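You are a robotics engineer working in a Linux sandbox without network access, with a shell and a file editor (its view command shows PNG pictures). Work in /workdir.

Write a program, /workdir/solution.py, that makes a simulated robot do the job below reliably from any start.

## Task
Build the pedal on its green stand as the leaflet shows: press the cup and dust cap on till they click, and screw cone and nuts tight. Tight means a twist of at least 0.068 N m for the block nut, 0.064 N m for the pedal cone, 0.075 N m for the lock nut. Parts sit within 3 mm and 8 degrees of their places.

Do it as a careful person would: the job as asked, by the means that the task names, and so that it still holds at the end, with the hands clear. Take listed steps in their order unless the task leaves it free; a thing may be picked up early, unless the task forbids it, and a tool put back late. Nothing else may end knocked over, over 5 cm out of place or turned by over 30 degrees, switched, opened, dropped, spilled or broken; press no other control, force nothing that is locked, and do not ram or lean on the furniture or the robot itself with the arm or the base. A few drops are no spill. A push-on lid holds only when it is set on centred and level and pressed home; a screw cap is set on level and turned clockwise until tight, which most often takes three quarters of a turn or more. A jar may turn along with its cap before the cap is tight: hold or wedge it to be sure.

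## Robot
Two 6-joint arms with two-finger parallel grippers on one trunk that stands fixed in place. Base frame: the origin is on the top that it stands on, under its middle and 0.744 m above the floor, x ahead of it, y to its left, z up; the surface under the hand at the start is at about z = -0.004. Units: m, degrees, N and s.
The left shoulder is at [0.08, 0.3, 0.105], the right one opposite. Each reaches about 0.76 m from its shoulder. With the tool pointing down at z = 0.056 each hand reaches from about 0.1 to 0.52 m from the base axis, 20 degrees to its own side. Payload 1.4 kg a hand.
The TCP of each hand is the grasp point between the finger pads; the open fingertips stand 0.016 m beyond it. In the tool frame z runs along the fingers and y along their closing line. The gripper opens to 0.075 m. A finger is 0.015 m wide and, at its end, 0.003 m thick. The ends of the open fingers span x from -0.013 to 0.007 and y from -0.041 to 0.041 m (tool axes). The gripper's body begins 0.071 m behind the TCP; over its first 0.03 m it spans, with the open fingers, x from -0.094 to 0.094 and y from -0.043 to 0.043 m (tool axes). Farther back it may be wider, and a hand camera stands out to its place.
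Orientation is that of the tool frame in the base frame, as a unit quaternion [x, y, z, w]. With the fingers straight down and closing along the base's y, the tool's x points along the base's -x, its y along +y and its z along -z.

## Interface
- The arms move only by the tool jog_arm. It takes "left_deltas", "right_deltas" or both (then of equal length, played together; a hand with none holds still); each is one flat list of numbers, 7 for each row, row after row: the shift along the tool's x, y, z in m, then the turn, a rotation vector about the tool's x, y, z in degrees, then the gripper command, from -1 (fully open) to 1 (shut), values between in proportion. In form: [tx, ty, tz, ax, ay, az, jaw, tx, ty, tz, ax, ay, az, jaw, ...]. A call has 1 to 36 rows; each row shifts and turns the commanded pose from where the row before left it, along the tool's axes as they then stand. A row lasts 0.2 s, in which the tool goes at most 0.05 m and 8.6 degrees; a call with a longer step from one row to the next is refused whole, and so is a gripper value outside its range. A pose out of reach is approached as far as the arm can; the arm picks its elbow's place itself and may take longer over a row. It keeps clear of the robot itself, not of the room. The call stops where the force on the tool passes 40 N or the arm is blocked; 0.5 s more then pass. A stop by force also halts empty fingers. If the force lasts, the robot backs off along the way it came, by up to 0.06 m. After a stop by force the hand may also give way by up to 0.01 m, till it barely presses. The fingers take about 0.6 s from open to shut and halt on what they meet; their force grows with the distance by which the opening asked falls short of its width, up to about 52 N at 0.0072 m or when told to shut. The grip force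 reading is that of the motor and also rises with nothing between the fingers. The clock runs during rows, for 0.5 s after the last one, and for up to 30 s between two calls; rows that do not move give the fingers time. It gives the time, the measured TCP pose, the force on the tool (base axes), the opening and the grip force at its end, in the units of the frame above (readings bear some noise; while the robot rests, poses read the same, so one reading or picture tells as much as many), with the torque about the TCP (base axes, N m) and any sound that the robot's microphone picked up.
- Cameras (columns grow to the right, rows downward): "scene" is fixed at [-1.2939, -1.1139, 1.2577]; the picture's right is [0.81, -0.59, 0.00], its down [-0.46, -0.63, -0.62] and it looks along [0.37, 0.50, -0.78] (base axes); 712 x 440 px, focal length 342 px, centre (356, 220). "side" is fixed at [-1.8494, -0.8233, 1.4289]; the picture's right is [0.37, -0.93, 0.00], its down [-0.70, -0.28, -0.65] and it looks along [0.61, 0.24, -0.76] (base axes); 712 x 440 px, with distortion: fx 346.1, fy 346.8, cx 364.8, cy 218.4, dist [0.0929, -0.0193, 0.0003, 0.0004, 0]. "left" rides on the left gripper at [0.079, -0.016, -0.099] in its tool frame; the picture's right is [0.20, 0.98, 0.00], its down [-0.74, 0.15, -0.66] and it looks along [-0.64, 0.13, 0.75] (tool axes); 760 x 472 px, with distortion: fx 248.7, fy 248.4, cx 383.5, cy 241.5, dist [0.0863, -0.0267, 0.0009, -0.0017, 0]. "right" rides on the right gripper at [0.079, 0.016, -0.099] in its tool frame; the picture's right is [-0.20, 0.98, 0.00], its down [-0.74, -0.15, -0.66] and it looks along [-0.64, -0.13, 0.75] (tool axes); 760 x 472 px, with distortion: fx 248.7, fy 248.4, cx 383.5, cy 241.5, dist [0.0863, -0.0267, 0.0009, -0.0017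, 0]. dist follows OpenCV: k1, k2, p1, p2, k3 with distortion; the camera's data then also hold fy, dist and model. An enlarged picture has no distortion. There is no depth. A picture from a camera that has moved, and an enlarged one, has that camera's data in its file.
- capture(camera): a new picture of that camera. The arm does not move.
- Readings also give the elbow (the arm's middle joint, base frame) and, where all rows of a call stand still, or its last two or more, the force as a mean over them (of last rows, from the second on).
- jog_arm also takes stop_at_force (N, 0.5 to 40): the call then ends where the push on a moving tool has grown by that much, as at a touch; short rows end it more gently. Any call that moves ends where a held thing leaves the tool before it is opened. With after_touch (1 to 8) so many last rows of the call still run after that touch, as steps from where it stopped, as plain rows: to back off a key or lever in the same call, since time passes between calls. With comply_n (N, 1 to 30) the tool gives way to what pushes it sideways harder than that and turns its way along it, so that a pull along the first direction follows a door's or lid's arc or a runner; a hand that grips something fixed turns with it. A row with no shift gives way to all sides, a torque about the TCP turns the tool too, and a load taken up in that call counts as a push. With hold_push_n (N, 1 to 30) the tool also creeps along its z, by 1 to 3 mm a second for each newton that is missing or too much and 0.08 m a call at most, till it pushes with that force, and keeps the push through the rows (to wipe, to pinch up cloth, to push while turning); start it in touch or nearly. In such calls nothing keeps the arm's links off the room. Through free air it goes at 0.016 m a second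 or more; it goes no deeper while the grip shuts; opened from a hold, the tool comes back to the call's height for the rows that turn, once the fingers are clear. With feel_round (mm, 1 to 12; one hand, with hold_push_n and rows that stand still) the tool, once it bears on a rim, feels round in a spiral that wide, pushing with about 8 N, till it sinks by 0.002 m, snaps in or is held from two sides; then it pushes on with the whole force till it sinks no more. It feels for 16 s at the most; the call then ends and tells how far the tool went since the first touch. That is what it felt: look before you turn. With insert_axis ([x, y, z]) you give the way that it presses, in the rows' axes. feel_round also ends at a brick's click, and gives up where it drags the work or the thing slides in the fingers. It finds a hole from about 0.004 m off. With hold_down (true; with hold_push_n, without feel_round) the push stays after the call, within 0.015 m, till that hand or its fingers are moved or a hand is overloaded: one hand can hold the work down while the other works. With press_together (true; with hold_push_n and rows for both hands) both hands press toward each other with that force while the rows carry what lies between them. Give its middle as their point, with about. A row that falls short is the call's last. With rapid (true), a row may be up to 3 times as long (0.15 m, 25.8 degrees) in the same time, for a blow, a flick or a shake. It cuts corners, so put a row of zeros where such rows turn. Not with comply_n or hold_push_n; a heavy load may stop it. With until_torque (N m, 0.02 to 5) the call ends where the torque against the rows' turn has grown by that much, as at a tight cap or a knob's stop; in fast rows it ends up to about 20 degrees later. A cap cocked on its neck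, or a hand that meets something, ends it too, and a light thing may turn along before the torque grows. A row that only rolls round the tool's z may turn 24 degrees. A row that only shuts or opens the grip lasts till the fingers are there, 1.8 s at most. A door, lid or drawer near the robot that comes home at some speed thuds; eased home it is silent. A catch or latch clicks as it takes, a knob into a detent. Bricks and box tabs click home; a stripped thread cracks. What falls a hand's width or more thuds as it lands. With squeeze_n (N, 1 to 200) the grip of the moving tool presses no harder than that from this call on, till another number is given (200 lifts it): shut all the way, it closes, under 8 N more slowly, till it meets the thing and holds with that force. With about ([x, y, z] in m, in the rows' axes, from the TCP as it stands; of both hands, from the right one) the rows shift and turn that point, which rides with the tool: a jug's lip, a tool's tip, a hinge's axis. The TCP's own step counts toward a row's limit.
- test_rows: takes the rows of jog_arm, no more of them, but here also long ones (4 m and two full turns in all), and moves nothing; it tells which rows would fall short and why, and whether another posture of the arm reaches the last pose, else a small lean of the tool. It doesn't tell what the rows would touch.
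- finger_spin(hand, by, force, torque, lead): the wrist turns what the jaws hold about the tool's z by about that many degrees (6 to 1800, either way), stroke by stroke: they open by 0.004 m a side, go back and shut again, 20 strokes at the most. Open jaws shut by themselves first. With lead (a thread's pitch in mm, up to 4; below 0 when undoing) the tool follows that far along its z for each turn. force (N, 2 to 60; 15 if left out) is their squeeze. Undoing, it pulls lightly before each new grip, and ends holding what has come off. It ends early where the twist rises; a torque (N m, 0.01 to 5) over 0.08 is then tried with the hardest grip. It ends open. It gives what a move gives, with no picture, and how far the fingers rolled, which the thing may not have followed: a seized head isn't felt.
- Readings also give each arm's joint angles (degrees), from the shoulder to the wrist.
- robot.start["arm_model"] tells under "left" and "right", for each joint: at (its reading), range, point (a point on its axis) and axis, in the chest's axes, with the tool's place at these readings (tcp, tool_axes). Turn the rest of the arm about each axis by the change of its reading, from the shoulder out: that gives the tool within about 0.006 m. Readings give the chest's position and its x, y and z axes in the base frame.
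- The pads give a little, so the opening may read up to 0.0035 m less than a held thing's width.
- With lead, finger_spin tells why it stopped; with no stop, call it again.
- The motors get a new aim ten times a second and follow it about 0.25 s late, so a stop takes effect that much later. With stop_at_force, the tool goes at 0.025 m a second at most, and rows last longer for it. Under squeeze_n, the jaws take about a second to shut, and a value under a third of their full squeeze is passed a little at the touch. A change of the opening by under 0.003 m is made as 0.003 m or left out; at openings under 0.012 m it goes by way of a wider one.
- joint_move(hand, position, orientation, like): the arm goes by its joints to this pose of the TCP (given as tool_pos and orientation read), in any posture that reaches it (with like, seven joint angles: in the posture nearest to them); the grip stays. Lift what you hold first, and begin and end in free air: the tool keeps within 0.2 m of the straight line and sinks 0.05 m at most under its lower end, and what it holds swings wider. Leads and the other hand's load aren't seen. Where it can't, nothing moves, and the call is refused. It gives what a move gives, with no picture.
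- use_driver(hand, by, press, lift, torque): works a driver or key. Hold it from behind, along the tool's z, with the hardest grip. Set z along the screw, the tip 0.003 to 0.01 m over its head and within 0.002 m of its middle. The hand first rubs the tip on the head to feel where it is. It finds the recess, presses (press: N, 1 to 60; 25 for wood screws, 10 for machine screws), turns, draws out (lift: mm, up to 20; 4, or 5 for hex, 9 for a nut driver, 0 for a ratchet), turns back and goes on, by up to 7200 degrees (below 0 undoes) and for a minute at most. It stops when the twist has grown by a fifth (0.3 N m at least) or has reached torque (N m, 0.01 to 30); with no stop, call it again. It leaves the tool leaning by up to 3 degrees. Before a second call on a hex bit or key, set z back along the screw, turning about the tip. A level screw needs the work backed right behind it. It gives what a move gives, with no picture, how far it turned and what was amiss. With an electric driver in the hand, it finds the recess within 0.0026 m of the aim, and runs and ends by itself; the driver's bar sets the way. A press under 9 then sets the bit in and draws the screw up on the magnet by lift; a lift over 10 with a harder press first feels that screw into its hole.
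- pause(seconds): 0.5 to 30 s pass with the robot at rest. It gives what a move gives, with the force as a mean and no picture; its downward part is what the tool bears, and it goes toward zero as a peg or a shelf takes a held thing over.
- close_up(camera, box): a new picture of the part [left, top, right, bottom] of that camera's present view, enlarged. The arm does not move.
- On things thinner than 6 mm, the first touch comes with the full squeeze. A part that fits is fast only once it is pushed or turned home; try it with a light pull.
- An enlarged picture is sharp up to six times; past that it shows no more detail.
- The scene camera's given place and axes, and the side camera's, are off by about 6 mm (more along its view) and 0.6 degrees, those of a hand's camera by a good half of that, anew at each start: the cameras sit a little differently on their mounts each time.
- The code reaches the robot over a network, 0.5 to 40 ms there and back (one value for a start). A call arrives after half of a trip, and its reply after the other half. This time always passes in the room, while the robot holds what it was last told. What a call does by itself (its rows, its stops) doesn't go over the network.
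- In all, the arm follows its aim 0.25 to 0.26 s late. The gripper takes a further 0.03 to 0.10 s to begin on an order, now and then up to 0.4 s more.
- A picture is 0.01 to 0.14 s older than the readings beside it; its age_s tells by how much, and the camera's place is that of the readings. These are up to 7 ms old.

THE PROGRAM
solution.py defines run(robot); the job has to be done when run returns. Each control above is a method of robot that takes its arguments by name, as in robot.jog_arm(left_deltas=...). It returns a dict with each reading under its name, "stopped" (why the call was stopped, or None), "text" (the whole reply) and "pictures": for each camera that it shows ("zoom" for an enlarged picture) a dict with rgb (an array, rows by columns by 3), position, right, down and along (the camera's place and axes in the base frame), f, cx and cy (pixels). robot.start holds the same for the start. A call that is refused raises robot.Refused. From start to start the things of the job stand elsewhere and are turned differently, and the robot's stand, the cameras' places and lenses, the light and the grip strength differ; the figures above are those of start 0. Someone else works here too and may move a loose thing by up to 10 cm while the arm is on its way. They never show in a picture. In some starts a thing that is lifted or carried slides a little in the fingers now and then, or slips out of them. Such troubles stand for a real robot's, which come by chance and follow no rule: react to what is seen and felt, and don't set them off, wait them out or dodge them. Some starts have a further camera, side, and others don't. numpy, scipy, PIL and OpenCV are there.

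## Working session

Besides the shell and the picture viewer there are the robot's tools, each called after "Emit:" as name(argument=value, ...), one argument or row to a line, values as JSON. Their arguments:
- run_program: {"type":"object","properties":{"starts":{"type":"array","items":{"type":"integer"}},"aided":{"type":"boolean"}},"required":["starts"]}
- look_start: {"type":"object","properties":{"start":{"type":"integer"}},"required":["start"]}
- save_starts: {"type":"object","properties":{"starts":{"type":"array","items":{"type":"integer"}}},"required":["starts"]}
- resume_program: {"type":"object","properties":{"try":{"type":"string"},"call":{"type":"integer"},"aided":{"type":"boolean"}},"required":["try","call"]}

Start 0 reads:
clock: 0.0
left_tool_pos: [0.3974, 0.2934, 0.1202]
left_orientation: [-0.002, 1.0, -0.007, -0.004]
left_wrist_force: [0.7, -0.1, 0.1]
left_ft_torque: [-0.01, 0.03, 0.05]
left_gripper_width: 0.0751
left_grip_force: 0.1
left_joint angles: [0.6, 24.9, 0.0, 75.3, 80.1, 89.2, 0.8]
left_elbow: [0.191, 0.299, 0.3439]
right_tool_pos: [0.2928, -0.3738, 0.1264]
right_orientation: [0.005, 1.0, 0.006, 0.0]
right_wrist_force: [-0.8, 0.2, 1.0]
right_ft_torque: [0.01, 0.01, 0.01]
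right_gripper_width: 0.0751
right_grip_force: 0.0
right_joint angles: [-15.4, 3.3, 0.0, 100.9, 76.0, 89.3, -14.8]
right_elbow: [0.094, -0.3091, 0.3691]
chest position: [-0.0, -0.0003, 0.105]
chest axes: [[1.0, 0.0, 0.0], [0.0, 1.0, 0.0], [0.0, 0.0, 1.0]]
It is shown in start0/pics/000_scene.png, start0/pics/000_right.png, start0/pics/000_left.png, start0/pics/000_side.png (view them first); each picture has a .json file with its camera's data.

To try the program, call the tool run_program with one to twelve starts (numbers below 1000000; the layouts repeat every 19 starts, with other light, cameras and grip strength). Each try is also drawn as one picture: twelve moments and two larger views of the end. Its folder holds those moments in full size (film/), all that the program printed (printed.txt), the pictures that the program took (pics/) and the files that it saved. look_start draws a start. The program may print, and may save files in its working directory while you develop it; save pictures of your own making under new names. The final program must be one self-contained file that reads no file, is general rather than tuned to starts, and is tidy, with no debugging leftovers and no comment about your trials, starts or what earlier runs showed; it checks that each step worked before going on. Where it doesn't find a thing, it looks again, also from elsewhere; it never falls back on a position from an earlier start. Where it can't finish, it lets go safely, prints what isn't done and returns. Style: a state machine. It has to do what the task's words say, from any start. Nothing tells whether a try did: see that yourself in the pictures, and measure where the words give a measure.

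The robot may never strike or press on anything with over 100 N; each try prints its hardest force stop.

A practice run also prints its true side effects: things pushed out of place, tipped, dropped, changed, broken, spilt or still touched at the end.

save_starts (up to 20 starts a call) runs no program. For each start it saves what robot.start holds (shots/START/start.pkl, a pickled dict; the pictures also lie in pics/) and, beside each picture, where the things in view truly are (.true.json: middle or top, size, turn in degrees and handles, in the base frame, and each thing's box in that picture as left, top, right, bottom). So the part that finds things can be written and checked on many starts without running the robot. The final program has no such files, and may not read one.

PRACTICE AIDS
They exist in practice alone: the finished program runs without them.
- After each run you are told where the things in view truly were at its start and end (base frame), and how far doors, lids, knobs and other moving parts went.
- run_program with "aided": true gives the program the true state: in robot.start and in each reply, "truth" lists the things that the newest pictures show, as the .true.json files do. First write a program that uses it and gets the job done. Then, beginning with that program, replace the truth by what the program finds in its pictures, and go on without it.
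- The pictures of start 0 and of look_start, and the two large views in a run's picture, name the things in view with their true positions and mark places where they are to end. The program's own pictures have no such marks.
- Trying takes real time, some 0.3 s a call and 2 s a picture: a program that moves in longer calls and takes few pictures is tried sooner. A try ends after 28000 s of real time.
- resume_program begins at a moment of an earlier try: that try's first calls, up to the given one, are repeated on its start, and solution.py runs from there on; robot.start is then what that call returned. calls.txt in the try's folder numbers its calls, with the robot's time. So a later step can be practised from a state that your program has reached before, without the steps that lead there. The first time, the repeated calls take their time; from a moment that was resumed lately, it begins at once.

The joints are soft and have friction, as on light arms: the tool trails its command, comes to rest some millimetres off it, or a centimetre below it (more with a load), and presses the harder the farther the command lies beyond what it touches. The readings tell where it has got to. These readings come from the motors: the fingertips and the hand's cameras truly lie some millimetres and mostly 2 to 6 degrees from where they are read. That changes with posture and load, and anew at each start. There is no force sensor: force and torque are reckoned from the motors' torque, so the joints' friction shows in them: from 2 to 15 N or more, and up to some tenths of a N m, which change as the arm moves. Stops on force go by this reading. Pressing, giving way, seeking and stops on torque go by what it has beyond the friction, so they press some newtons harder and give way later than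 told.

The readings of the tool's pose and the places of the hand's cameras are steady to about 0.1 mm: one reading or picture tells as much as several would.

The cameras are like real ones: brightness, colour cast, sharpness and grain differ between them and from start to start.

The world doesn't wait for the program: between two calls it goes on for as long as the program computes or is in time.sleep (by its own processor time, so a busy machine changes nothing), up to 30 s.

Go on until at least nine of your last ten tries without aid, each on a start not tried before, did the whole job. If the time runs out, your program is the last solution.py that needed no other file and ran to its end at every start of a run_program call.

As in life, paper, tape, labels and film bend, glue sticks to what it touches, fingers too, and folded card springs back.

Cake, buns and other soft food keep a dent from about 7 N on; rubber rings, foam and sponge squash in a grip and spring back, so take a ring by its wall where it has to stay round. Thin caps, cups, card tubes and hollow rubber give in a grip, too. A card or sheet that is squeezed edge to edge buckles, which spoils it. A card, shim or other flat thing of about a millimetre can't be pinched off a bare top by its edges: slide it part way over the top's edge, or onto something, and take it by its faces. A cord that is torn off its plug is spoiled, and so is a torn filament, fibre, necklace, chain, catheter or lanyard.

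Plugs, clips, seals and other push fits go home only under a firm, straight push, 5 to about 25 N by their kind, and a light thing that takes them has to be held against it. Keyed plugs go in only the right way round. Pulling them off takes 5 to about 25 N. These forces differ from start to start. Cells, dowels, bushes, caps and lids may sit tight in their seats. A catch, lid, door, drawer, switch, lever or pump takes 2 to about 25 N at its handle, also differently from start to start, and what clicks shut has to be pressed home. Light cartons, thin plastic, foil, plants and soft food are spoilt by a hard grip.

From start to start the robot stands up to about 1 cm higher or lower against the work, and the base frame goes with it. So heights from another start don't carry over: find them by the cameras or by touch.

```bash
cd /workdir; ls -laR . | head -50; cat start0/pics/*.json; nproc; free -g; python3 -c "import cv2, scipy, numpy; print(cv2.__version__, scipy.__version__, numpy.__version__)"
```

```text
.:
total 16
drwxr-xr-x  4 agent agent 4096 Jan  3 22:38 .
drwxr-xr-x 22 root  root  4096 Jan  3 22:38 ..
drwxr-xr-x  2 agent agent 4096 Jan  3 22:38 pics
drwxr-xr-x  3 agent agent 4096 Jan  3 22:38 start0

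./pics:
total 8
drwxr-xr-x 2 agent agent 4096 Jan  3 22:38 .
drwxr-xr-x 4 agent agent 4096 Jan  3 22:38 ..

./start0:
total 12
drwxr-xr-x 3 agent agent 4096 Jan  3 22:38 .
drwxr-xr-x 4 agent agent 4096 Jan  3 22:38 ..
drwxr-xr-x 2 agent agent 4096 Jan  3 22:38 pics

./start0/pics:
total 1916
drwxr-xr-x 2 agent agent   4096 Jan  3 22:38 .
drwxr-xr-x 3 agent agent   4096 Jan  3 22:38 ..
-rw-r--r-- 1 agent agent    277 Jan  1  1970 000_left.json
-rw-r--r-- 1 agent agent 549865 Jan  1  1970 000_left.png
-rw-r--r-- 1 agent agent    277 Jan  1  1970 000_right.json
-rw-r--r-- 1 agent agent 395069 Jan  1  1970 000_right.png
-rw-r--r-- 1 agent agent    198 Jan  1  1970 000_scene.json
-rw-r--r-- 1 agent agent 504032 Jan  1  1970 000_scene.png
-rw-r--r-- 1 agent agent    277 Jan  1  1970 000_side.json
-rw-r--r-- 1 agent agent 479087 Jan  1  1970 000_side.png
{"position": [0.3212, 0.2795, 0.2209], "right": [-0.208, 0.9781, -0.0116], "down": [0.7413, 0.1655, 0.6505], "along": [0.6381, 0.1267, -0.7595], "f": 248.7, "cx": 383.5, "cy": 241.5, "fy": 248.4, "dist": [0.0863, -0.0267, 0.0009, -0.0017, 0], "model": "radial", "age_s": 0.054}{"position": [0.215, -0.3564, 0.2268], "right": [0.2117, 0.9773, 0.013], "down": [0.7364, -0.1683, 0.6552], "along": [0.6425, -0.1292, -0.7553], "f": 248.7, "cx": 383.5, "cy": 241.5, "fy": 248.4, "dist": [0.0863, -0.0267, 0.0009, -0.0017, 0], "model": "radial", "age_s": 0.038}{"position": [-1.2939, -1.1139, 1.2577], "right": [0.8103, -0.586, 0.0], "down": [-0.4583, -0.6338, -0.623], "along": [0.3651, 0.5049, -0.7822], "f": 341.8, "cx": 356.0, "cy": 220.0, "age_s": 0.065}{"position": [-1.8494, -0.8233, 1.4289], "right": [0.368, -0.9298, 0.0], "down": [-0.7033, -0.2784, -0.6541], "along": [0.6082, 0.2407, -0.7564], "f": 346.1, "cx": 364.8, "cy": 218.4, "fy":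 346.8, "dist": [0.0929, -0.0193, 0.0003, 0.0004, 0], "model": "radial", "age_s": 0.031}2
               total        used        free      shared  buff/cache   available
Mem:               3           0           3           0           0           3
Swap:              0           0           0
4.12.0 1.16.1 2.3.5
```

View /workdir/start0/pics/000_scene.png

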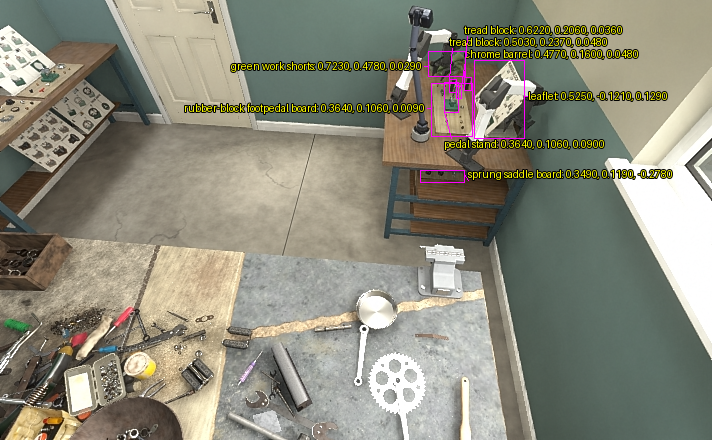

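View /workdir/start0/pics/000_right.png

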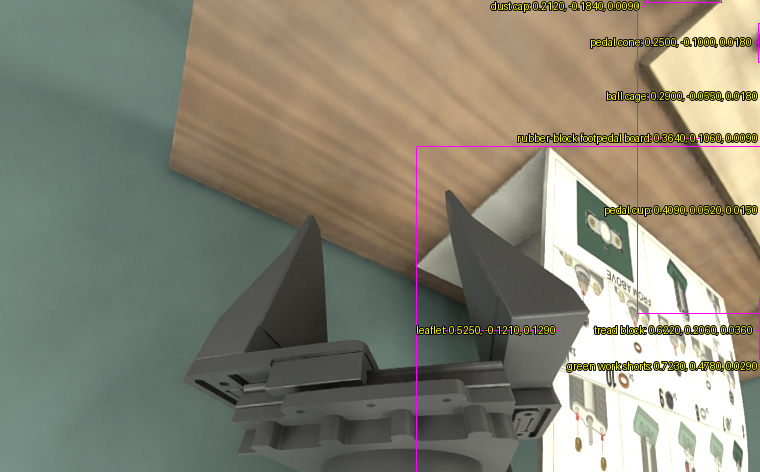

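View /workdir/start0/pics/000_left.png

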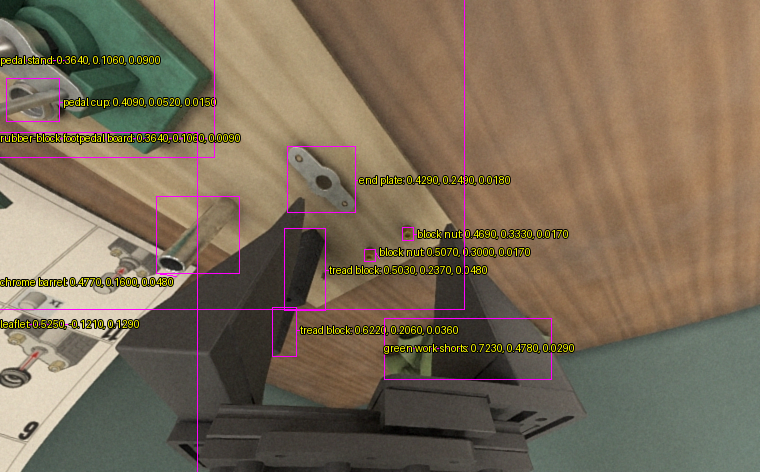

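View /workdir/start0/pics/000_side.png

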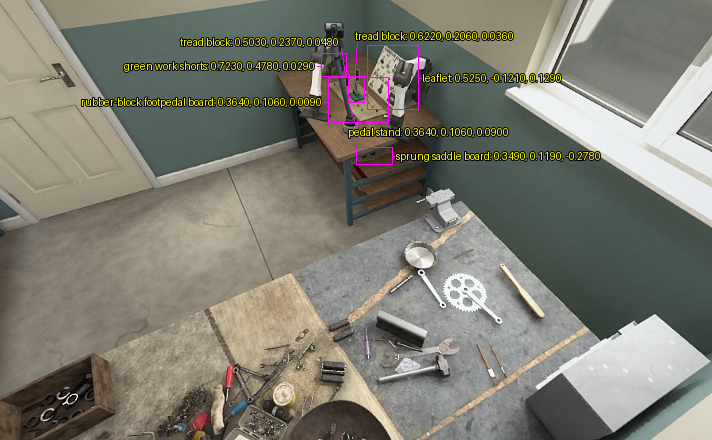

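Emit:
save_starts(
  starts=[0,1,2,3,4,5,6,7,8,9,10,11,12,13,14,15,16,17,18,19],
)

```text
shots/0: start.pkl, pics/000_scene.true.json, pics/000_right.true.json, pics/000_left.true.json, pics/000_side.true.json
shots/1: start.pkl, pics/000_scene.true.json, pics/000_right.true.json, pics/000_left.true.json, pics/000_side.true.json
shots/2: start.pkl, pics/000_scene.true.json, pics/000_right.true.json, pics/000_left.true.json, pics/000_side.true.json
start 3: the simulator could not run this start; take another
shots/4: start.pkl, pics/000_scene.true.json, pics/000_right.true.json, pics/000_left.true.json, pics/000_side.true.json
shots/5: start.pkl, pics/000_scene.true.json, pics/000_right.true.json, pics/000_left.true.json, pics/000_side.true.json
shots/6: start.pkl, pics/000_scene.true.json, pics/000_right.true.json, pics/000_left.true.json, pics/000_side.true.json
shots/7: start.pkl, pics/000_scene.true.json, pics/000_right.true.json, pics/000_left.true.json, pics/000_side.true.json
shots/8: start.pkl, pics/000_scene.true.json, pics/000_right.true.json, pics/000_left.true.json, pics/000_side.true.json
start 9: the simulator could not run this start; take another
shots/10: start.pkl, pics/000_scene.true.json, pics/000_right.true.json, pics/000_left.true.json, pics/000_side.true.json
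shots/11: start.pkl, pics/000_scene.true.json, pics/000_right.true.json, pics/000_left.true.json, pics/000_side.true.json
start 12: the simulator could not run this start; take another
start 13: the simulator could not run this start; take another
shots/14: start.pkl, pics/000_scene.true.json, pics/000_right.true.json, pics/000_left.true.json, pics/000_side.true.json
shots/15: start.pkl, pics/000_scene.true.json, pics/000_right.true.json, pics/000_left.true.json, pics/000_side.true.json
shots/16: start.pkl, pics/000_scene.true.json, pics/000_right.true.json, pics/000_left.true.json, pics/000_side.true.json
start 17: the simulator could not run this start; take another
shots/18: start.pkl, pics/000_scene.true.json, pics/000_right.true.json, pics/000_left.true.json, pics/000_side.true.json
shots/19: start.pkl, pics/000_scene.true.json, pics/000_right.true.json, pics/000_left.true.json, pics/000_side.true.json
```

```bash
cd /workdir; ls -R shots/0; for f in shots/0/pics/*.true.json; do echo $f; cat $f; echo; done; python3 -c "
import pickle
d=pickle.load(open('shots/0/start.pkl','rb'))
for k,v in d.items():
    if k=='pictures':
        for c,p in v.items(): print(c,{a:(b if a!='rgb' else b.shape) for a,b in p.items()})
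    else: print(k,':',v)
"
```

```text
shots/0:
pics
start.pkl

shots/0/pics:
000_left.json
000_left.png
000_left.true.json
000_right.json
000_right.png
000_right.true.json
000_scene.json
000_scene.png
000_scene.true.json
000_side.json
000_side.png
000_side.true.json
shots/0/pics/000_left.true.json
{"time_s": 0.0, "things": [{"name": "chrome barrel", "centre": [0.477, 0.16, 0.048], "size": [0.018, 0.018, 0.08], "yaw": -131.0, "tilt": 0, "foot_top_z": [0.008, 0.088], "box": [156, 196, 239, 273]}, {"name": "tread block", "centre": [0.503, 0.237, 0.048], "size": [0.024, 0.024, 0.08], "yaw": -54.0, "tilt": 0, "foot_top_z": [0.008, 0.088], "box": [284, 228, 325, 310]}, {"name": "tread block", "centre": [0.622, 0.206, 0.036], "size": [0.024, 0.024, 0.08], "yaw": -144.0, "tilt": 0, "foot_top_z": [-0.004, 0.076], "box": [272, 307, 296, 356]}, {"name": "end plate", "centre": [0.429, 0.249, 0.018], "size": [0.07, 0.028, 0.002], "yaw": -131.0, "tilt": 0, "foot_top_z": [0.017, 0.019], "box": [287, 146, 355, 212]}, {"name": "ball cage", "centre": [0.29, -0.055, 0.018], "size": [0.018, 0.017, 0.004], "yaw": -131.0, "tilt": 0, "foot_top_z": [0.016, 0.02]}, {"name": "block nut", "centre": [0.507, 0.3, 0.017], "size": [0.01, 0.012, 0.007], "yaw": -131.0, "tilt": 0, "foot_top_z": [0.014, 0.021], "box": [364, 249, 375, 261]}, {"name": "block nut", "centre": [0.469, 0.333, 0.017], "size": [0.01, 0.012, 0.007], "yaw": -131.0, "tilt": 0, "foot_top_z": [0.014, 0.021], "box": [402, 227, 413, 240]}, {"name": "pedal cup", "centre": [0.409, 0.052, 0.015], "size": [0.026, 0.026, 0.014], "yaw": -1.0, "tilt": 0, "foot_top_z": [0.008, 0.022], "box": [6, 78, 59, 121]}, {"name": "pedal cone", "centre": [0.25, -0.1, 0.018], "size": [0.017, 0.016, 0.009], "yaw": -131.0, "tilt": 0, "foot_top_z": [0.013, 0.022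]}, {"name": "dust cap", "centre": [0.212, -0.184, 0.009], "size": [0.026, 0.026, 0.026], "yaw": -3.0, "tilt": 90, "foot_top_z": [-0.006, 0.024]}, {"name": "pedal stand", "centre": [0.364, 0.106, 0.09], "size": [0.11, 0.08, 0.165], "yaw": -131.0, "tilt": 0, "foot_top_z": [0.008, 0.173], "box": [-49, -38, 214, 157]}, {"name": "rubber-block footpedal board", "centre": [0.364, 0.106, 0.009], "size": [0.56, 0.22, 0.026], "yaw": -131.0, "tilt": 0, "foot_top_z": [-0.004, 0.022], "box": [-51, -36, 464, 309]}, {"name": "leaflet", "centre": [0.525, -0.121, 0.129], "size": [0.42, 0.193, 0.265], "yaw": -129.0, "tilt": 0, "foot_top_z": [-0.004, 0.261], "box": [-47, 132, 197, 522]}, {"name": "green work shorts", "centre": [0.723, 0.478, 0.029], "corners": [[0.576, 0.498, -0.001], [0.766, 0.368, -0.003], [0.84, 0.499, 0.03], [0.635, 0.604, -0.002]], "top_z": 0.111, "own_corners": [[0.761, 0.506, -0.003], [0.657, 0.584, -0.003], [0.589, 0.505, 0.002], [0.684, 0.388, -0.002]], "lies_open": 0.18, "neck": [0.653, 0.513, -0.003], "box": [384, 318, 551, 379]}, {"name": "sprung saddle board", "centre": [0.349, 0.119, -0.278], "size": [0.74, 0.28, 0.032], "yaw": -131.0, "tilt": 0, "foot_top_z": [-0.294, -0.262]}]}
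shots/0/pics/000_right.true.json
{"time_s": 0.0, "things": [{"name": "chrome barrel", "centre": [0.477, 0.16, 0.048], "size": [0.018, 0.018, 0.08], "yaw": -131.0, "tilt": 0, "foot_top_z": [0.008, 0.088]}, {"name": "tread block", "centre": [0.503, 0.237, 0.048], "size": [0.024, 0.024, 0.08], "yaw": -54.0, "tilt": 0, "foot_top_z": [0.008, 0.088]}, {"name": "tread block", "centre": [0.622, 0.206, 0.036], "size": [0.024, 0.024, 0.08], "yaw": -144.0, "tilt": 0, "foot_top_z": [-0.004, 0.076], "box": [759, 298, 811, 359]}, {"name": "end plate", "centre": [0.429, 0.249, 0.018], "size": [0.07, 0.028, 0.002], "yaw": -131.0, "tilt": 0, "foot_top_z": [0.017, 0.019]}, {"name": "ball cage", "centre": [0.29, -0.055, 0.018], "size": [0.018, 0.017, 0.004], "yaw": -131.0, "tilt": 0, "foot_top_z": [0.016, 0.02], "box": [781, 83, 803, 112]}, {"name": "block nut", "centre": [0.507, 0.3, 0.017], "size": [0.01, 0.012, 0.007], "yaw": -131.0, "tilt": 0, "foot_top_z": [0.014, 0.021]}, {"name": "block nut", "centre": [0.469, 0.333, 0.017], "size": [0.01, 0.012, 0.007], "yaw": -131.0, "tilt": 0, "foot_top_z": [0.014, 0.021]}, {"name": "pedal cup", "centre": [0.409, 0.052, 0.015], "size": [0.026, 0.026, 0.014], "yaw": -1.0, "tilt": 0, "foot_top_z": [0.008, 0.022], "box": [786, 200, 812, 223]}, {"name": "pedal cone", "centre": [0.25, -0.1, 0.018], "size": [0.017, 0.016, 0.009], "yaw": -131.0, "tilt": 0, "foot_top_z": [0.013, 0.022], "box": [758, 23, 792, 62]}, {"name": "dust cap", "centre": [0.212, -0.184, 0.009], "size": [0.026, 0.026, 0.026], "yaw": -3.0, "tilt": 90, "foot_top_z": [-0.006, 0.024], "box": [646, -34, 721, 2]}, {"name": "pedal stand", "centre": [0.364, 0.106, 0.09], "size": [0.11, 0.08, 0.165], "yaw": -131.0, "tilt": 0, "foot_top_z": [0.008, 0.173]}, {"name": "rubber-block footpedal board",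 "centre": [0.364, 0.106, 0.009], "size": [0.56, 0.22, 0.026], "yaw": -131.0, "tilt": 0, "foot_top_z": [-0.004, 0.022], "box": [637, -35, 810, 313]}, {"name": "leaflet", "centre": [0.525, -0.121, 0.129], "size": [0.42, 0.193, 0.265], "yaw": -129.0, "tilt": 0, "foot_top_z": [-0.004, 0.261], "box": [416, 146, 766, 520]}, {"name": "green work shorts", "centre": [0.723, 0.478, 0.029], "corners": [[0.576, 0.498, -0.001], [0.766, 0.368, -0.003], [0.84, 0.499, 0.03], [0.635, 0.604, -0.002]], "top_z": 0.111, "own_corners": [[0.761, 0.506, -0.003], [0.657, 0.584, -0.003], [0.589, 0.505, 0.002], [0.684, 0.388, -0.002]], "lies_open": 0.18, "neck": [0.653, 0.513, -0.003], "box": [787, 340, 808, 359]}, {"name": "sprung saddle board", "centre": [0.349, 0.119, -0.278], "size": [0.74, 0.28, 0.032], "yaw": -131.0, "tilt": 0, "foot_top_z": [-0.294, -0.262]}]}
shots/0/pics/000_scene.true.json
{"time_s": 0.0, "things": [{"name": "chrome barrel", "centre": [0.477, 0.16, 0.048], "size": [0.018, 0.018, 0.08], "yaw": -131.0, "tilt": 0, "foot_top_z": [0.008, 0.088], "box": [456, 86, 461, 98]}, {"name": "tread block", "centre": [0.503, 0.237, 0.048], "size": [0.024, 0.024, 0.08], "yaw": -54.0, "tilt": 0, "foot_top_z": [0.008, 0.088], "box": [449, 79, 456, 92]}, {"name": "tread block", "centre": [0.622, 0.206, 0.036], "size": [0.024, 0.024, 0.08], "yaw": -144.0, "tilt": 0, "foot_top_z": [-0.004, 0.076], "box": [464, 77, 471, 90]}, {"name": "end plate", "centre": [0.429, 0.249, 0.018], "size": [0.07, 0.028, 0.002], "yaw": -131.0, "tilt": 0, "foot_top_z": [0.017, 0.019]}, {"name": "ball cage", "centre": [0.29, -0.055, 0.018], "size": [0.018, 0.017, 0.004], "yaw": -131.0, "tilt": 0, "foot_top_z": [0.016, 0.02]}, {"name": "block nut", "centre": [0.507, 0.3, 0.017], "size": [0.01, 0.012, 0.007], "yaw":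 -131.0, "tilt": 0, "foot_top_z": [0.014, 0.021]}, {"name": "block nut", "centre": [0.469, 0.333, 0.017], "size": [0.01, 0.012, 0.007], "yaw": -131.0, "tilt": 0, "foot_top_z": [0.014, 0.021]}, {"name": "pedal cup", "centre": [0.409, 0.052, 0.015], "size": [0.026, 0.026, 0.014], "yaw": -1.0, "tilt": 0, "foot_top_z": [0.008, 0.022]}, {"name": "pedal cone", "centre": [0.25, -0.1, 0.018], "size": [0.017, 0.016, 0.009], "yaw": -131.0, "tilt": 0, "foot_top_z": [0.013, 0.022]}, {"name": "dust cap", "centre": [0.212, -0.184, 0.009], "size": [0.026, 0.026, 0.026], "yaw": -3.0, "tilt": 90, "foot_top_z": [-0.006, 0.024]}, {"name": "pedal stand", "centre": [0.364, 0.106, 0.09], "size": [0.11, 0.08, 0.165], "yaw": -131.0, "tilt": 0, "foot_top_z": [0.008, 0.173], "box": [444, 82, 458, 112]}, {"name": "rubber-block footpedal board", "centre": [0.364, 0.106, 0.009], "size": [0.56, 0.22, 0.026], "yaw": -131.0, "tilt": 0, "foot_top_z": [-0.004, 0.022], "box": [431, 83, 472, 136]}, {"name": "leaflet", "centre": [0.525, -0.121, 0.129], "size": [0.42, 0.193, 0.265], "yaw": -129.0, "tilt": 0, "foot_top_z": [-0.004, 0.261], "box": [474, 60, 524, 138]}, {"name": "green work shorts", "centre": [0.723, 0.478, 0.029], "corners": [[0.576, 0.498, -0.001], [0.766, 0.368, -0.003], [0.84, 0.499, 0.03], [0.635, 0.604, -0.002]], "top_z": 0.111, "own_corners": [[0.761, 0.506, -0.003], [0.657, 0.584, -0.003], [0.589, 0.505, 0.002], [0.684, 0.388, -0.002]], "lies_open": 0.18, "neck": [0.653, 0.513, -0.003], "box": [428, 51, 465, 76]}, {"name": "sprung saddle board", "centre": [0.349, 0.119, -0.278], "size": [0.74, 0.28, 0.032], "yaw": -131.0, "tilt": 0, "foot_top_z": [-0.294, -0.262], "box": [420, 170, 464, 182]}]}
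shots/0/pics/000_side.true.json
{"time_s": 0.0, "things": [{"name": "chrome barrel", "centre": [0.477, 0.16, 0.048], "size": [0.018, 0.018, 0.08], "yaw": -131.0, "tilt": 0, "foot_top_z": [0.008, 0.088]}, {"name": "tread block", "centre": [0.503, 0.237, 0.048], "size": [0.024, 0.024, 0.08], "yaw": -54.0, "tilt": 0, "foot_top_z": [0.008, 0.088], "box": [345, 74, 349, 86]}, {"name": "tread block", "centre": [0.622, 0.206, 0.036], "size": [0.024, 0.024, 0.08], "yaw": -144.0, "tilt": 0, "foot_top_z": [-0.004, 0.076], "box": [355, 69, 359, 81]}, {"name": "end plate", "centre": [0.429, 0.249, 0.018], "size": [0.07, 0.028, 0.002], "yaw": -131.0, "tilt": 0, "foot_top_z": [0.017, 0.019]}, {"name": "ball cage", "centre": [0.29, -0.055, 0.018], "size": [0.018, 0.017, 0.004], "yaw": -131.0, "tilt": 0, "foot_top_z": [0.016, 0.02]}, {"name": "block nut", "centre": [0.507, 0.3, 0.017], "size": [0.01, 0.012, 0.007], "yaw": -131.0, "tilt": 0, "foot_top_z": [0.014, 0.021]}, {"name": "block nut", "centre": [0.469, 0.333, 0.017], "size": [0.01, 0.012, 0.007], "yaw": -131.0, "tilt": 0, "foot_top_z": [0.014, 0.021]}, {"name": "pedal cup", "centre": [0.409, 0.052, 0.015], "size": [0.026, 0.026, 0.014], "yaw": -1.0, "tilt": 0, "foot_top_z": [0.008, 0.022]}, {"name": "pedal cone", "centre": [0.25, -0.1, 0.018], "size": [0.017, 0.016, 0.009], "yaw": -131.0, "tilt": 0, "foot_top_z": [0.013, 0.022]}, {"name": "dust cap", "centre": [0.212, -0.184, 0.009], "size": [0.026, 0.026, 0.026], "yaw": -3.0, "tilt": 90, "foot_top_z": [-0.006, 0.024]}, {"name": "pedal stand", "centre": [0.364, 0.106, 0.09], "size": [0.11, 0.08, 0.165], "yaw": -131.0, "tilt": 0, "foot_top_z": [0.008, 0.173], "box": [348, 76, 364, 102]}, {"name": "rubber-block footpedal board", "centre": [0.364, 0.106, 0.009], "size": [0.56, 0.22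, 0.026], "yaw": -131.0, "tilt": 0, "foot_top_z": [-0.004, 0.022], "box": [328, 77, 388, 122]}, {"name": "leaflet", "centre": [0.525, -0.121, 0.129], "size": [0.42, 0.193, 0.265], "yaw": -129.0, "tilt": 0, "foot_top_z": [-0.004, 0.261], "box": [367, 45, 418, 109]}, {"name": "green work shorts", "centre": [0.723, 0.478, 0.029], "corners": [[0.576, 0.498, -0.001], [0.766, 0.368, -0.003], [0.84, 0.499, 0.03], [0.635, 0.604, -0.002]], "top_z": 0.111, "own_corners": [[0.761, 0.506, -0.003], [0.657, 0.584, -0.003], [0.589, 0.505, 0.002], [0.684, 0.388, -0.002]], "lies_open": 0.18, "neck": [0.653, 0.513, -0.003], "box": [321, 53, 346, 76]}, {"name": "sprung saddle board", "centre": [0.349, 0.119, -0.278], "size": [0.74, 0.28, 0.032], "yaw": -131.0, "tilt": 0, "foot_top_z": [-0.294, -0.262], "box": [356, 147, 392, 164]}]}
stopped : None
text : clock: 0.0
left_tool_pos: [0.3974, 0.2934, 0.1202]
left_orientation: [-0.002, 1.0, -0.007, -0.004]
left_wrist_force: [0.7, -0.1, 0.1]
left_ft_torque: [-0.01, 0.03, 0.05]
left_gripper_width: 0.0751
left_grip_force: 0.1
left_joint angles: [0.6, 24.9, 0.0, 75.3, 80.1, 89.2, 0.8]
left_elbow: [0.191, 0.299, 0.3439]
right_tool_pos: [0.2928, -0.3738, 0.1264]
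right_orientation: [0.005, 1.0, 0.006, 0.0]
right_wrist_force: [-0.8, 0.2, 1.0]
right_ft_torque: [0.01, 0.01, 0.01]
right_gripper_width: 0.0751
right_grip_force: 0.0
right_joint angles: [-15.4, 3.3, 0.0, 100.9, 76.0, 89.3, -14.8]
right_elbow: [0.094, -0.3091, 0.3691]
chest position: [-0.0, -0.0003, 0.105]
chest axes: [[1.0, 0.0, 0.0], [0.0, 1.0, 0.0], [0.0, 0.0, 1.0]]
clock : 0.0
left_tool_pos : [0.3974, 0.2934, 0.1202]
left_orientation : [-0.002, 1.0, -0.007, -0.004]
left_wrist_force : [0.7, -0.1, 0.1]
left_ft_torque : [-0.01, 0.03, 0.05]
left_gripper_width : 0.0751
left_grip_force : 0.1
left_joint angles : [0.6, 24.9, 0.0, 75.3, 80.1, 89.2, 0.8]
left_elbow : [0.191, 0.299, 0.3439]
right_tool_pos : [0.2928, -0.3738, 0.1264]
right_orientation : [0.005, 1.0, 0.006, 0.0]
right_wrist_force : [-0.8, 0.2, 1.0]
right_ft_torque : [0.01, 0.01, 0.01]
right_gripper_width : 0.0751
right_grip_force : 0.0
right_joint angles : [-15.4, 3.3, 0.0, 100.9, 76.0, 89.3, -14.8]
right_elbow : [0.094, -0.3091, 0.3691]
chest position : [-0.0, -0.0003, 0.105]
chest axes : [[1.0, 0.0, 0.0], [0.0, 1.0, 0.0], [0.0, 0.0, 1.0]]
scene {'position': array([-1.2939, -1.1139,  1.2577]), 'right': array([ 0.8103, -0.586 ,  0.    ]), 'down': array([-0.4583, -0.6338, -0.623 ]), 'along': array([ 0.3651,  0.5049, -0.7822]), 'f': 341.8, 'cx': 356.0, 'cy': 220.0, 'age_s': 0.065, 'rgb': (440, 712, 3)}
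right {'position': array([ 0.215 , -0.3564,  0.2268]), 'right': array([0.2117, 0.9773, 0.013 ]), 'down': array([ 0.7364, -0.1683,  0.6552]), 'along': array([ 0.6425, -0.1292, -0.7553]), 'f': 248.7, 'cx': 383.5, 'cy': 241.5, 'fy': 248.4, 'dist': array([ 0.0863, -0.0267,  0.0009, -0.0017,  0.    ]), 'model': 'radial', 'age_s': 0.038, 'rgb': (472, 760, 3)}
left {'position': array([0.3212, 0.2795, 0.2209]), 'right': array([-0.208 ,  0.9781, -0.0116]), 'down': array([0.7413, 0.1655, 0.6505]), 'along': array([ 0.6381,  0.1267, -0.7595]), 'f': 248.7, 'cx': 383.5, 'cy': 241.5, 'fy': 248.4, 'dist': array([ 0.0863, -0.0267,  0.0009, -0.0017,  0.    ]), 'model': 'radial', 'age_s': 0.054, 'rgb': (472, 760, 3)}
side {'position': array([-1.8494, -0.8233,  1.4289]), 'right': array([ 0.368 , -0.9298,  0.    ]), 'down': array([-0.7033, -0.2784, -0.6541]), 'along': array([ 0.6082,  0.2407, -0.7564]), 'f': 346.1, 'cx': 364.8, 'cy': 218.4, 'fy': 346.8, 'dist': array([ 0.0929, -0.0193,  0.0003,  0.0004,  0.    ]), 'model': 'radial', 'age_s': 0.031, 'rgb': (440, 712, 3)}
arm_model : {'left': {'at': [0.61, 24.9, 0.01, 75.29, 80.14, 89.18, 0.84], 'range': [[-148.0, 173.0], [-88.0, 118.0], [0.0, 0.0], [2.0, 175.0], [-88.0, 88.0], [2.0, 178.0], [-118.0, 118.0]], 'point': [[0.06, 0.3, -0.0409], [0.08, 0.2998, 0.0], [0.08, 0.2998, 0.0], [0.1912, 0.2986, 0.2395], [0.4429, 0.2959, 0.2552], [0.482, 0.2955, 0.1809], [0.4422, 0.2955, 0.1459]], 'axis': [[0.0, 0.0, -1.0], [0.0106, 0.9999, 0.0], [0.0, 0.0, 0.0], [0.0106, 0.9999, 0.0], [0.0106, 0.9999, 0.0], [0.9999, -0.0106, -0.0059], [0.0061, 0.0142, 0.9999]], 'slides': [False, False, False, False, False, False, False], 'tcp': [0.3974, 0.2934, 0.0152], 'tool_axes': [[-1.0, -0.0041, 0.0061], [-0.0042, 0.9999, -0.0141], [-0.0061, -0.0142, -0.9999]]}, 'right':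 {'at': [-15.41, 3.28, 0.0, 100.86, 76.04, 89.33, -14.82], 'range': [[-148.0, 173.0], [-88.0, 118.0], [0.0, 0.0], [2.0, 175.0], [-88.0, 88.0], [2.0, 178.0], [-118.0, 118.0]], 'point': [[0.06, -0.3, -0.0409], [0.0793, -0.3053, 0.0], [0.0793, -0.3053, 0.0], [0.0939, -0.3093, 0.2636], [0.337, -0.3764, 0.2619], [0.3749, -0.3868, 0.1878], [0.3368, -0.3759, 0.1526]], 'axis': [[0.0, 0.0, 1.0], [0.2658, 0.964, 0.0], [0.0, 0.0, 0.0], [0.2658, 0.964, 0.0], [0.2658, 0.964, 0.0], [-0.964, 0.2658, 0.0032], [0.0, 0.0121, -0.9999]], 'slides': [False, False, False, False, False, False, False], 'tcp': [0.2928, -0.3739, 0.0216], 'tool_axes': [[-0.9999, 0.0103, 0.0002], [0.0103, 0.9999, 0.0121], [0.0, 0.0121, -0.9999]]}}
```

```bash
cd /workdir; cat > summ.py <<'E'
import json,glob,os,sys,numpy as np
for s in sorted(map(int,os.listdir('shots'))):
    if len(sys.argv)>1 and str(s) not in sys.argv[1:]: continue
    th=json.load(open(f'shots/{s}/pics/000_left.true.json'))['things']
    st=[t for t in th if t['name']=='pedal stand']
    print('== start',s, st[0]['centre'] if st else None, st[0]['yaw'] if st else None, st[0]['foot_top_z'] if st else None, st[0]['size'] if st else None)
    if not st: continue
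    c=np.array(st[0]['centre']); a=np.radians(st[0]['yaw']); z0=st[0]['foot_top_z'][0]
    R=np.array([[np.cos(a),np.sin(a)],[-np.sin(a),np.cos(a)]])
    for t in th:
        if t['name']=='pedal stand':continue
        p=R@(np.array(t['centre'][:2])-c[:2])
        print('   %-28s'%t['name'], t['centre'], 'loc',np.round(p,3), t.get('size'), 'yaw',None if 'yaw' not in t else (t['yaw']-st[0]['yaw']+180)%360-180,'tilt',t.get('tilt'), None if 'foot_top_z' not in t else np.round(np.array(t['foot_top_z'])-z0,3))
E
python3 summ.py 0 1 2 4 5 6 7
```

```text
== start 0 [0.364, 0.106, 0.09] -131.0 [0.008, 0.173] [0.11, 0.08, 0.165]
   chrome barrel                [0.477, 0.16, 0.048] loc [-0.115  0.05 ] [0.018, 0.018, 0.08] yaw 0.0 tilt 0 [0.   0.08]
   tread block                  [0.503, 0.237, 0.048] loc [-0.19   0.019] [0.024, 0.024, 0.08] yaw 77.0 tilt 0 [0.   0.08]
   tread block                  [0.622, 0.206, 0.036] loc [-0.245  0.129] [0.024, 0.024, 0.08] yaw -13.0 tilt 0 [-0.012  0.068]
   end plate                    [0.429, 0.249, 0.018] loc [-0.151 -0.045] [0.07, 0.028, 0.002] yaw 0.0 tilt 0 [0.009 0.011]
   ball cage                    [0.29, -0.055, 0.018] loc [0.17 0.05] [0.018, 0.017, 0.004] yaw 0.0 tilt 0 [0.008 0.012]
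   block nut                    [0.507, 0.3, 0.017] loc [-0.24  -0.019] [0.01, 0.012, 0.007] yaw 0.0 tilt 0 [0.006 0.013]
   block nut                    [0.469, 0.333, 0.017] loc [-0.24 -0.07] [0.01, 0.012, 0.007] yaw 0.0 tilt 0 [0.006 0.013]
   pedal cup                    [0.409, 0.052, 0.015] loc [0.011 0.069] [0.026, 0.026, 0.014] yaw 130.0 tilt 0 [0.    0.014]
   pedal cone                   [0.25, -0.1, 0.018] loc [0.23  0.049] [0.017, 0.016, 0.009] yaw 0.0 tilt 0 [0.005 0.014]
   dust cap                     [0.212, -0.184, 0.009] loc [0.319 0.076] [0.026, 0.026, 0.026] yaw 128.0 tilt 90 [-0.014  0.016]
   rubber-block footpedal board [0.364, 0.106, 0.009] loc [0. 0.] [0.56, 0.22, 0.026] yaw 0.0 tilt 0 [-0.012  0.014]
   leaflet                      [0.525, -0.121, 0.129] loc [0.066 0.27 ] [0.42, 0.193, 0.265] yaw 2.0 tilt 0 [-0.012  0.253]
   green work shorts            [0.723, 0.478, 0.029] loc [-0.516  0.027] None yaw None tilt None None
   sprung saddle board          [0.349, 0.119, -0.278] loc [ 0.   -0.02] [0.74, 0.28, 0.032] yaw 0.0 tilt 0 [-0.302 -0.27 ]
== start 1 [0.358, 0.115, 0.089] -132.0 [0.006, 0.171] [0.11, 0.08, 0.165]
   chrome barrel                [0.472, 0.167, 0.046] loc [-0.115  0.05 ] [0.018, 0.018, 0.08] yaw 0.0 tilt 0 [0.   0.08]
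   tread block                  [0.251, 0.126, 0.046] loc [ 0.063 -0.087] [0.024, 0.024, 0.08] yaw -85.0 tilt 0 [0.   0.08]
   tread block                  [0.514, 0.403, 0.034] loc [-0.318 -0.077] [0.024, 0.024, 0.08] yaw -22.0 tilt 0 [-0.012  0.068]
   end plate                    [0.425, 0.257, 0.016] loc [-0.15  -0.045] [0.07, 0.028, 0.002] yaw 0.0 tilt 0 [0.009 0.012]
   ball cage                    [0.281, -0.044, 0.016] loc [0.17  0.049] [0.018, 0.017, 0.004] yaw 0.0 tilt 0 [0.008 0.012]
   block nut                    [0.504, 0.307, 0.016] loc [-0.24 -0.02] [0.01, 0.012, 0.007] yaw 0.0 tilt 0 [0.006 0.013]
   block nut                    [0.467, 0.34, 0.016] loc [-0.24 -0.07] [0.01, 0.012, 0.007] yaw 0.0 tilt 0 [0.006 0.013]
   pedal cup                    [0.424, 0.036, 0.013] loc [0.015 0.102] [0.026, 0.026, 0.014] yaw 120.0 tilt 0 [0.    0.014]
   pedal cone                   [0.241, -0.089, 0.016] loc [0.23 0.05] [0.017, 0.016, 0.009] yaw 0.0 tilt 0 [0.005 0.015]
   dust cap                     [0.124, -0.118, 0.007] loc [ 0.33  -0.018] [0.026, 0.026, 0.026] yaw 174.0 tilt 0 [-0.012  0.014]
   rubber-block footpedal board [0.358, 0.115, 0.007] loc [0. 0.] [0.56, 0.22, 0.026] yaw 0.0 tilt 0 [-0.012  0.014]
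   leaflet                      [0.556, -0.057, 0.127] loc [-0.005  0.262] [0.42, 0.193, 0.265] yaw 7.0 tilt 0 [-0.012  0.254]
   green work shorts            [0.724, 0.481, 0.028] loc [-0.517  0.027] None yaw None tilt None None
   nose spring                  [0.178, -0.166, -0.262] loc [0.329 0.054] [0.024, 0.024, 0.044] yaw 0.0 tilt 0 [-0.29  -0.246]
   sprung saddle board          [0.343, 0.129, -0.28] loc [-0.    -0.021] [0.74, 0.28, 0.032] yaw 0.0 tilt 0 [-0.302 -0.27 ]
== start 2 [0.333, 0.12, 0.085] -129.0 [0.002, 0.167] [0.11, 0.08, 0.165]
   chrome barrel                [0.444, 0.179, 0.042] loc [-0.116  0.049] [0.018, 0.018, 0.08] yaw 0.0 tilt 0 [0.   0.08]
   tread block                  [0.271, 0.16, 0.042] loc [ 0.008 -0.073] [0.024, 0.024, 0.08] yaw 143.0 tilt 0 [0.   0.08]
   tread block                  [0.548, 0.23, 0.042] loc [-0.221  0.098] [0.024, 0.024, 0.08] yaw -62.0 tilt 0 [0.   0.08]
   end plate                    [0.392, 0.265, 0.013] loc [-0.15  -0.045] [0.07, 0.028, 0.002] yaw 0.0 tilt 0 [0.009 0.012]
   ball cage                    [0.267, -0.044, 0.012] loc [0.169 0.052] [0.018, 0.017, 0.004] yaw 0.0 tilt 0 [0.008 0.012]
   block nut                    [0.467, 0.32, 0.012] loc [-0.24  -0.022] [0.01, 0.012, 0.007] yaw 0.0 tilt 0 [0.006 0.013]
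   block nut                    [0.428, 0.351, 0.012] loc [-0.239 -0.072] [0.01, 0.012, 0.007] yaw 0.0 tilt 0 [0.006 0.013]
   pedal cup                    [0.34, 0.012, 0.009] loc [0.08  0.073] [0.026, 0.026, 0.014] yaw 20.0 tilt 0 [0.    0.014]
   dust cap                     [0.065, -0.055, 0.003] loc [ 0.305 -0.098] [0.026, 0.026, 0.026] yaw 34.0 tilt 0 [-0.012  0.014]
   rubber-block footpedal board [0.333, 0.12, 0.003] loc [0. 0.] [0.56, 0.22, 0.026] yaw 0.0 tilt 0 [-0.012  0.014]
   leaflet                      [0.54, -0.08, 0.123] loc [0.025 0.287] [0.42, 0.193, 0.265] yaw 4.0 tilt 0 [-0.012  0.254]
   green work shorts            [0.675, 0.508, 0.024] loc [-0.517  0.022] None yaw None tilt None None
   nose spring                  [0.171, -0.173, -0.266] loc [0.33  0.058] [0.024, 0.024, 0.044] yaw 0.0 tilt 0 [-0.29  -0.246]
   sprung saddle board          [0.318, 0.132, -0.284] loc [ 0.    -0.019] [0.74, 0.28, 0.032] yaw 0.0 tilt 0 [-0.302 -0.27 ]
== start 4 [0.287, 0.067, 0.088] -98.0 [0.005, 0.17] [0.11, 0.08, 0.165]
   chrome barrel                [0.353, 0.174, 0.045] loc [-0.115  0.05 ] [0.018, 0.018, 0.08] yaw 0.0 tilt 0 [0.   0.08]
   tread block                  [0.186, 0.045, 0.045] loc [ 0.036 -0.097] [0.024, 0.024, 0.08] yaw -58.0 tilt 0 [0.   0.08]
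   tread block                  [0.378, 0.329, 0.045] loc [-0.272  0.054] [0.024, 0.024, 0.08] yaw 136.0 tilt 0 [0.   0.08]
   block nut                    [0.302, 0.307, 0.015] loc [-0.24  -0.019] [0.01, 0.012, 0.007] yaw 0.0 tilt 0 [0.006 0.013]
   pedal cup                    [0.369, -0.04, 0.012] loc [0.095 0.096] [0.026, 0.026, 0.014] yaw -69.0 tilt 0 [0.    0.014]
   dust cap                     [0.235, -0.227, 0.006] loc [ 0.298 -0.011] [0.026, 0.026, 0.026] yaw -85.0 tilt 0 [-0.012  0.014]
   leaflet                      [0.574, 0.111, 0.126] loc [-0.084  0.278] [0.42, 0.193, 0.265] yaw -6.0 tilt 0 [-0.012  0.254]
   rubber-block footpedal board [0.287, 0.067, 0.006] loc [0. 0.] [0.56, 0.22, 0.026] yaw 0.0 tilt 0 [-0.012  0.014]
   green work shorts            [0.386, 0.574, 0.027] loc [-0.516  0.027] None yaw None tilt None None
== start 5 [0.362, 0.091, 0.089] -125.0 [0.007, 0.172] [0.11, 0.08, 0.165]
   chrome barrel                [0.47, 0.156, 0.047] loc [-0.115  0.051] [0.018, 0.018, 0.08] yaw 0.0 tilt 0 [0.   0.08]
   tread block                  [0.518, 0.156, 0.047] loc [-0.143  0.091] [0.024, 0.024, 0.08] yaw 136.0 tilt 0 [0.   0.08]
   tread block                  [0.602, 0.317, 0.035] loc [-0.323  0.067] [0.024, 0.024, 0.08] yaw 76.0 tilt 0 [-0.012  0.068]
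   end plate                    [0.412, 0.239, 0.017] loc [-0.15  -0.044] [0.07, 0.028, 0.002] yaw 0.0 tilt 0 [0.009 0.011]
   ball cage                    [0.305, -0.077, 0.017] loc [0.17 0.05] [0.018, 0.017, 0.004] yaw 0.0 tilt 0 [0.008 0.012]
   block nut                    [0.485, 0.298, 0.016] loc [-0.24  -0.018] [0.01, 0.012, 0.007] yaw 0.0 tilt 0 [0.006 0.013]
   block nut                    [0.444, 0.327, 0.016] loc [-0.24  -0.068] [0.01, 0.012, 0.007] yaw 0.0 tilt 0 [0.006 0.013]
   pedal cup                    [0.473, 0.06, 0.014] loc [-0.038  0.109] [0.026, 0.026, 0.014] yaw -170.0 tilt 0 [0.    0.014]
   pedal cone                   [0.27, -0.125, 0.017] loc [0.23  0.049] [0.017, 0.016, 0.009] yaw 0.0 tilt 0 [0.005 0.014]
   dust cap                     [0.192, -0.123, 0.02] loc [ 0.273 -0.017] [0.026, 0.026, 0.026] yaw -95.0 tilt 0 [0.    0.026]
   rubber-block footpedal board [0.362, 0.091, 0.008] loc [0. 0.] [0.56, 0.22, 0.026] yaw 0.0 tilt 0 [-0.012  0.013]
   leaflet                      [0.546, -0.129, 0.127] loc [0.075 0.277] [0.42, 0.193, 0.265] yaw 1.0 tilt 0 [-0.012  0.253]
   green work shorts            [0.682, 0.497, 0.028] loc [-0.516  0.029] None yaw None tilt None None
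   nose spring                  [0.216, -0.21, -0.261] loc [0.33  0.053] [0.024, 0.024, 0.044] yaw 0.0 tilt 0 [-0.29  -0.246]
   saddle spring                [0.151, -0.158, -0.258] loc [ 0.325 -0.03 ] [0.038, 0.038, 0.051] yaw 0.0 tilt 0 [-0.29  -0.239]
== start 6 [0.372, 0.06, 0.088] -95.0 [0.006, 0.171] [0.11, 0.08, 0.165]
   chrome barrel                [0.431, 0.17, 0.046] loc [-0.115  0.049] [0.018, 0.018, 0.08] yaw 0.0 tilt 0 [0.   0.08]
   tread block                  [0.362, 0.144, 0.046] loc [-0.083 -0.017] [0.024, 0.024, 0.08] yaw 91.0 tilt 0 [0.   0.08]
   tread block                  [0.223, 0.311, 0.008] loc [-0.237 -0.17 ] [0.024, 0.024, 0.08] yaw 1.0 tilt 90 [-0.015  0.019]
   end plate                    [0.339, 0.213, 0.016] loc [-0.15  -0.046] [0.07, 0.028, 0.002] yaw 0.0 tilt 0 [0.009 0.011]
   ball cage                    [0.408, -0.114, 0.016] loc [0.17  0.051] [0.018, 0.017, 0.004] yaw 0.0 tilt 0 [0.008 0.012]
   block nut                    [0.371, 0.3, 0.015] loc [-0.239 -0.022] [0.01, 0.012, 0.007] yaw 0.0 tilt 0 [0.006 0.013]
   block nut                    [0.322, 0.304, 0.015] loc [-0.239 -0.071] [0.01, 0.012, 0.007] yaw 0.0 tilt 0 [0.006 0.013]
   pedal cup                    [0.456, -0.037, 0.013] loc [0.089 0.092] [0.026, 0.026, 0.014] yaw 100.0 tilt 0 [0.    0.014]
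   pedal cone                   [0.403, -0.174, 0.015] loc [0.23  0.051] [0.017, 0.016, 0.009] yaw 0.0 tilt 0 [0.005 0.014]
   dust cap                     [0.335, -0.215, 0.019] loc [ 0.277 -0.013] [0.026, 0.026, 0.026] yaw -90.0 tilt 0 [0.    0.026]
   rubber-block footpedal board [0.372, 0.06, 0.007] loc [0. 0.] [0.56, 0.22, 0.026] yaw 0.0 tilt 0 [-0.012  0.013]
   green work shorts            [0.439, 0.572, 0.027] loc [-0.516  0.022] None yaw None tilt None None
   leaflet                      [0.635, -0.035, 0.126] loc [0.072 0.27 ] [0.42, 0.193, 0.265] yaw 5.0 tilt 0 [-0.012  0.253]
== start 7 [0.323, 0.1, 0.091] -122.0 [0.009, 0.174] [0.11, 0.08, 0.165]
   chrome barrel                [0.426, 0.172, 0.049] loc [-0.116  0.049] [0.018, 0.018, 0.08] yaw 0.0 tilt 0 [0.   0.08]
   tread block                  [0.261, 0.186, 0.049] loc [-0.04  -0.098] [0.024, 0.024, 0.08] yaw 174.0 tilt 0 [0.   0.08]
   tread block                  [0.524, 0.282, 0.049] loc [-0.261  0.074] [0.024, 0.024, 0.08] yaw -111.0 tilt 0 [0.   0.08]
   end plate                    [0.363, 0.252, 0.019] loc [-0.15  -0.047] [0.07, 0.028, 0.002] yaw 0.0 tilt 0 [0.009 0.011]
   ball cage                    [0.277, -0.071, 0.019] loc [0.169 0.052] [0.018, 0.017, 0.004] yaw 0.0 tilt 0 [0.008 0.012]
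   block nut                    [0.431, 0.315, 0.018] loc [-0.24  -0.022] [0.01, 0.012, 0.007] yaw 0.0 tilt 0 [0.006 0.013]
   block nut                    [0.389, 0.341, 0.018] loc [-0.239 -0.072] [0.01, 0.012, 0.007] yaw 0.0 tilt 0 [0.006 0.013]
   pedal cup                    [0.361, -0.009, 0.015] loc [0.072 0.09 ] [0.026, 0.026, 0.014] yaw 98.0 tilt 0 [0.    0.013]
   pedal cone                   [0.245, -0.122, 0.018] loc [0.23  0.051] [0.017, 0.016, 0.009] yaw 0.0 tilt 0 [0.005 0.014]
   rubber-block footpedal board [0.323, 0.1, 0.009] loc [0. 0.] [0.56, 0.22, 0.026] yaw 0.0 tilt 0 [-0.012  0.013]
   green work shorts            [0.615, 0.527, 0.03] loc [-0.517  0.021] None yaw None tilt None None
   leaflet                      [0.531, -0.046, 0.129] loc [0.014 0.254] [0.42, 0.193, 0.265] yaw 3.0 tilt 0 [-0.012  0.253]
   nose spring                  [0.197, -0.21, -0.259] loc [0.33  0.057] [0.024, 0.024, 0.044] yaw 0.0 tilt 0 [-0.29  -0.246]
   reflector bracket            [0.241, 0.221, -0.259] loc [-0.059 -0.134] [0.024, 0.146, 0.033] yaw -90.0 tilt 0 [-0.284 -0.251]
   saddle top                   [0.325, 0.104, -0.204] loc [-0.004 -0.   ] [0.274, 0.212, 0.155] yaw 0.0 tilt 0 [-0.29  -0.135]
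```

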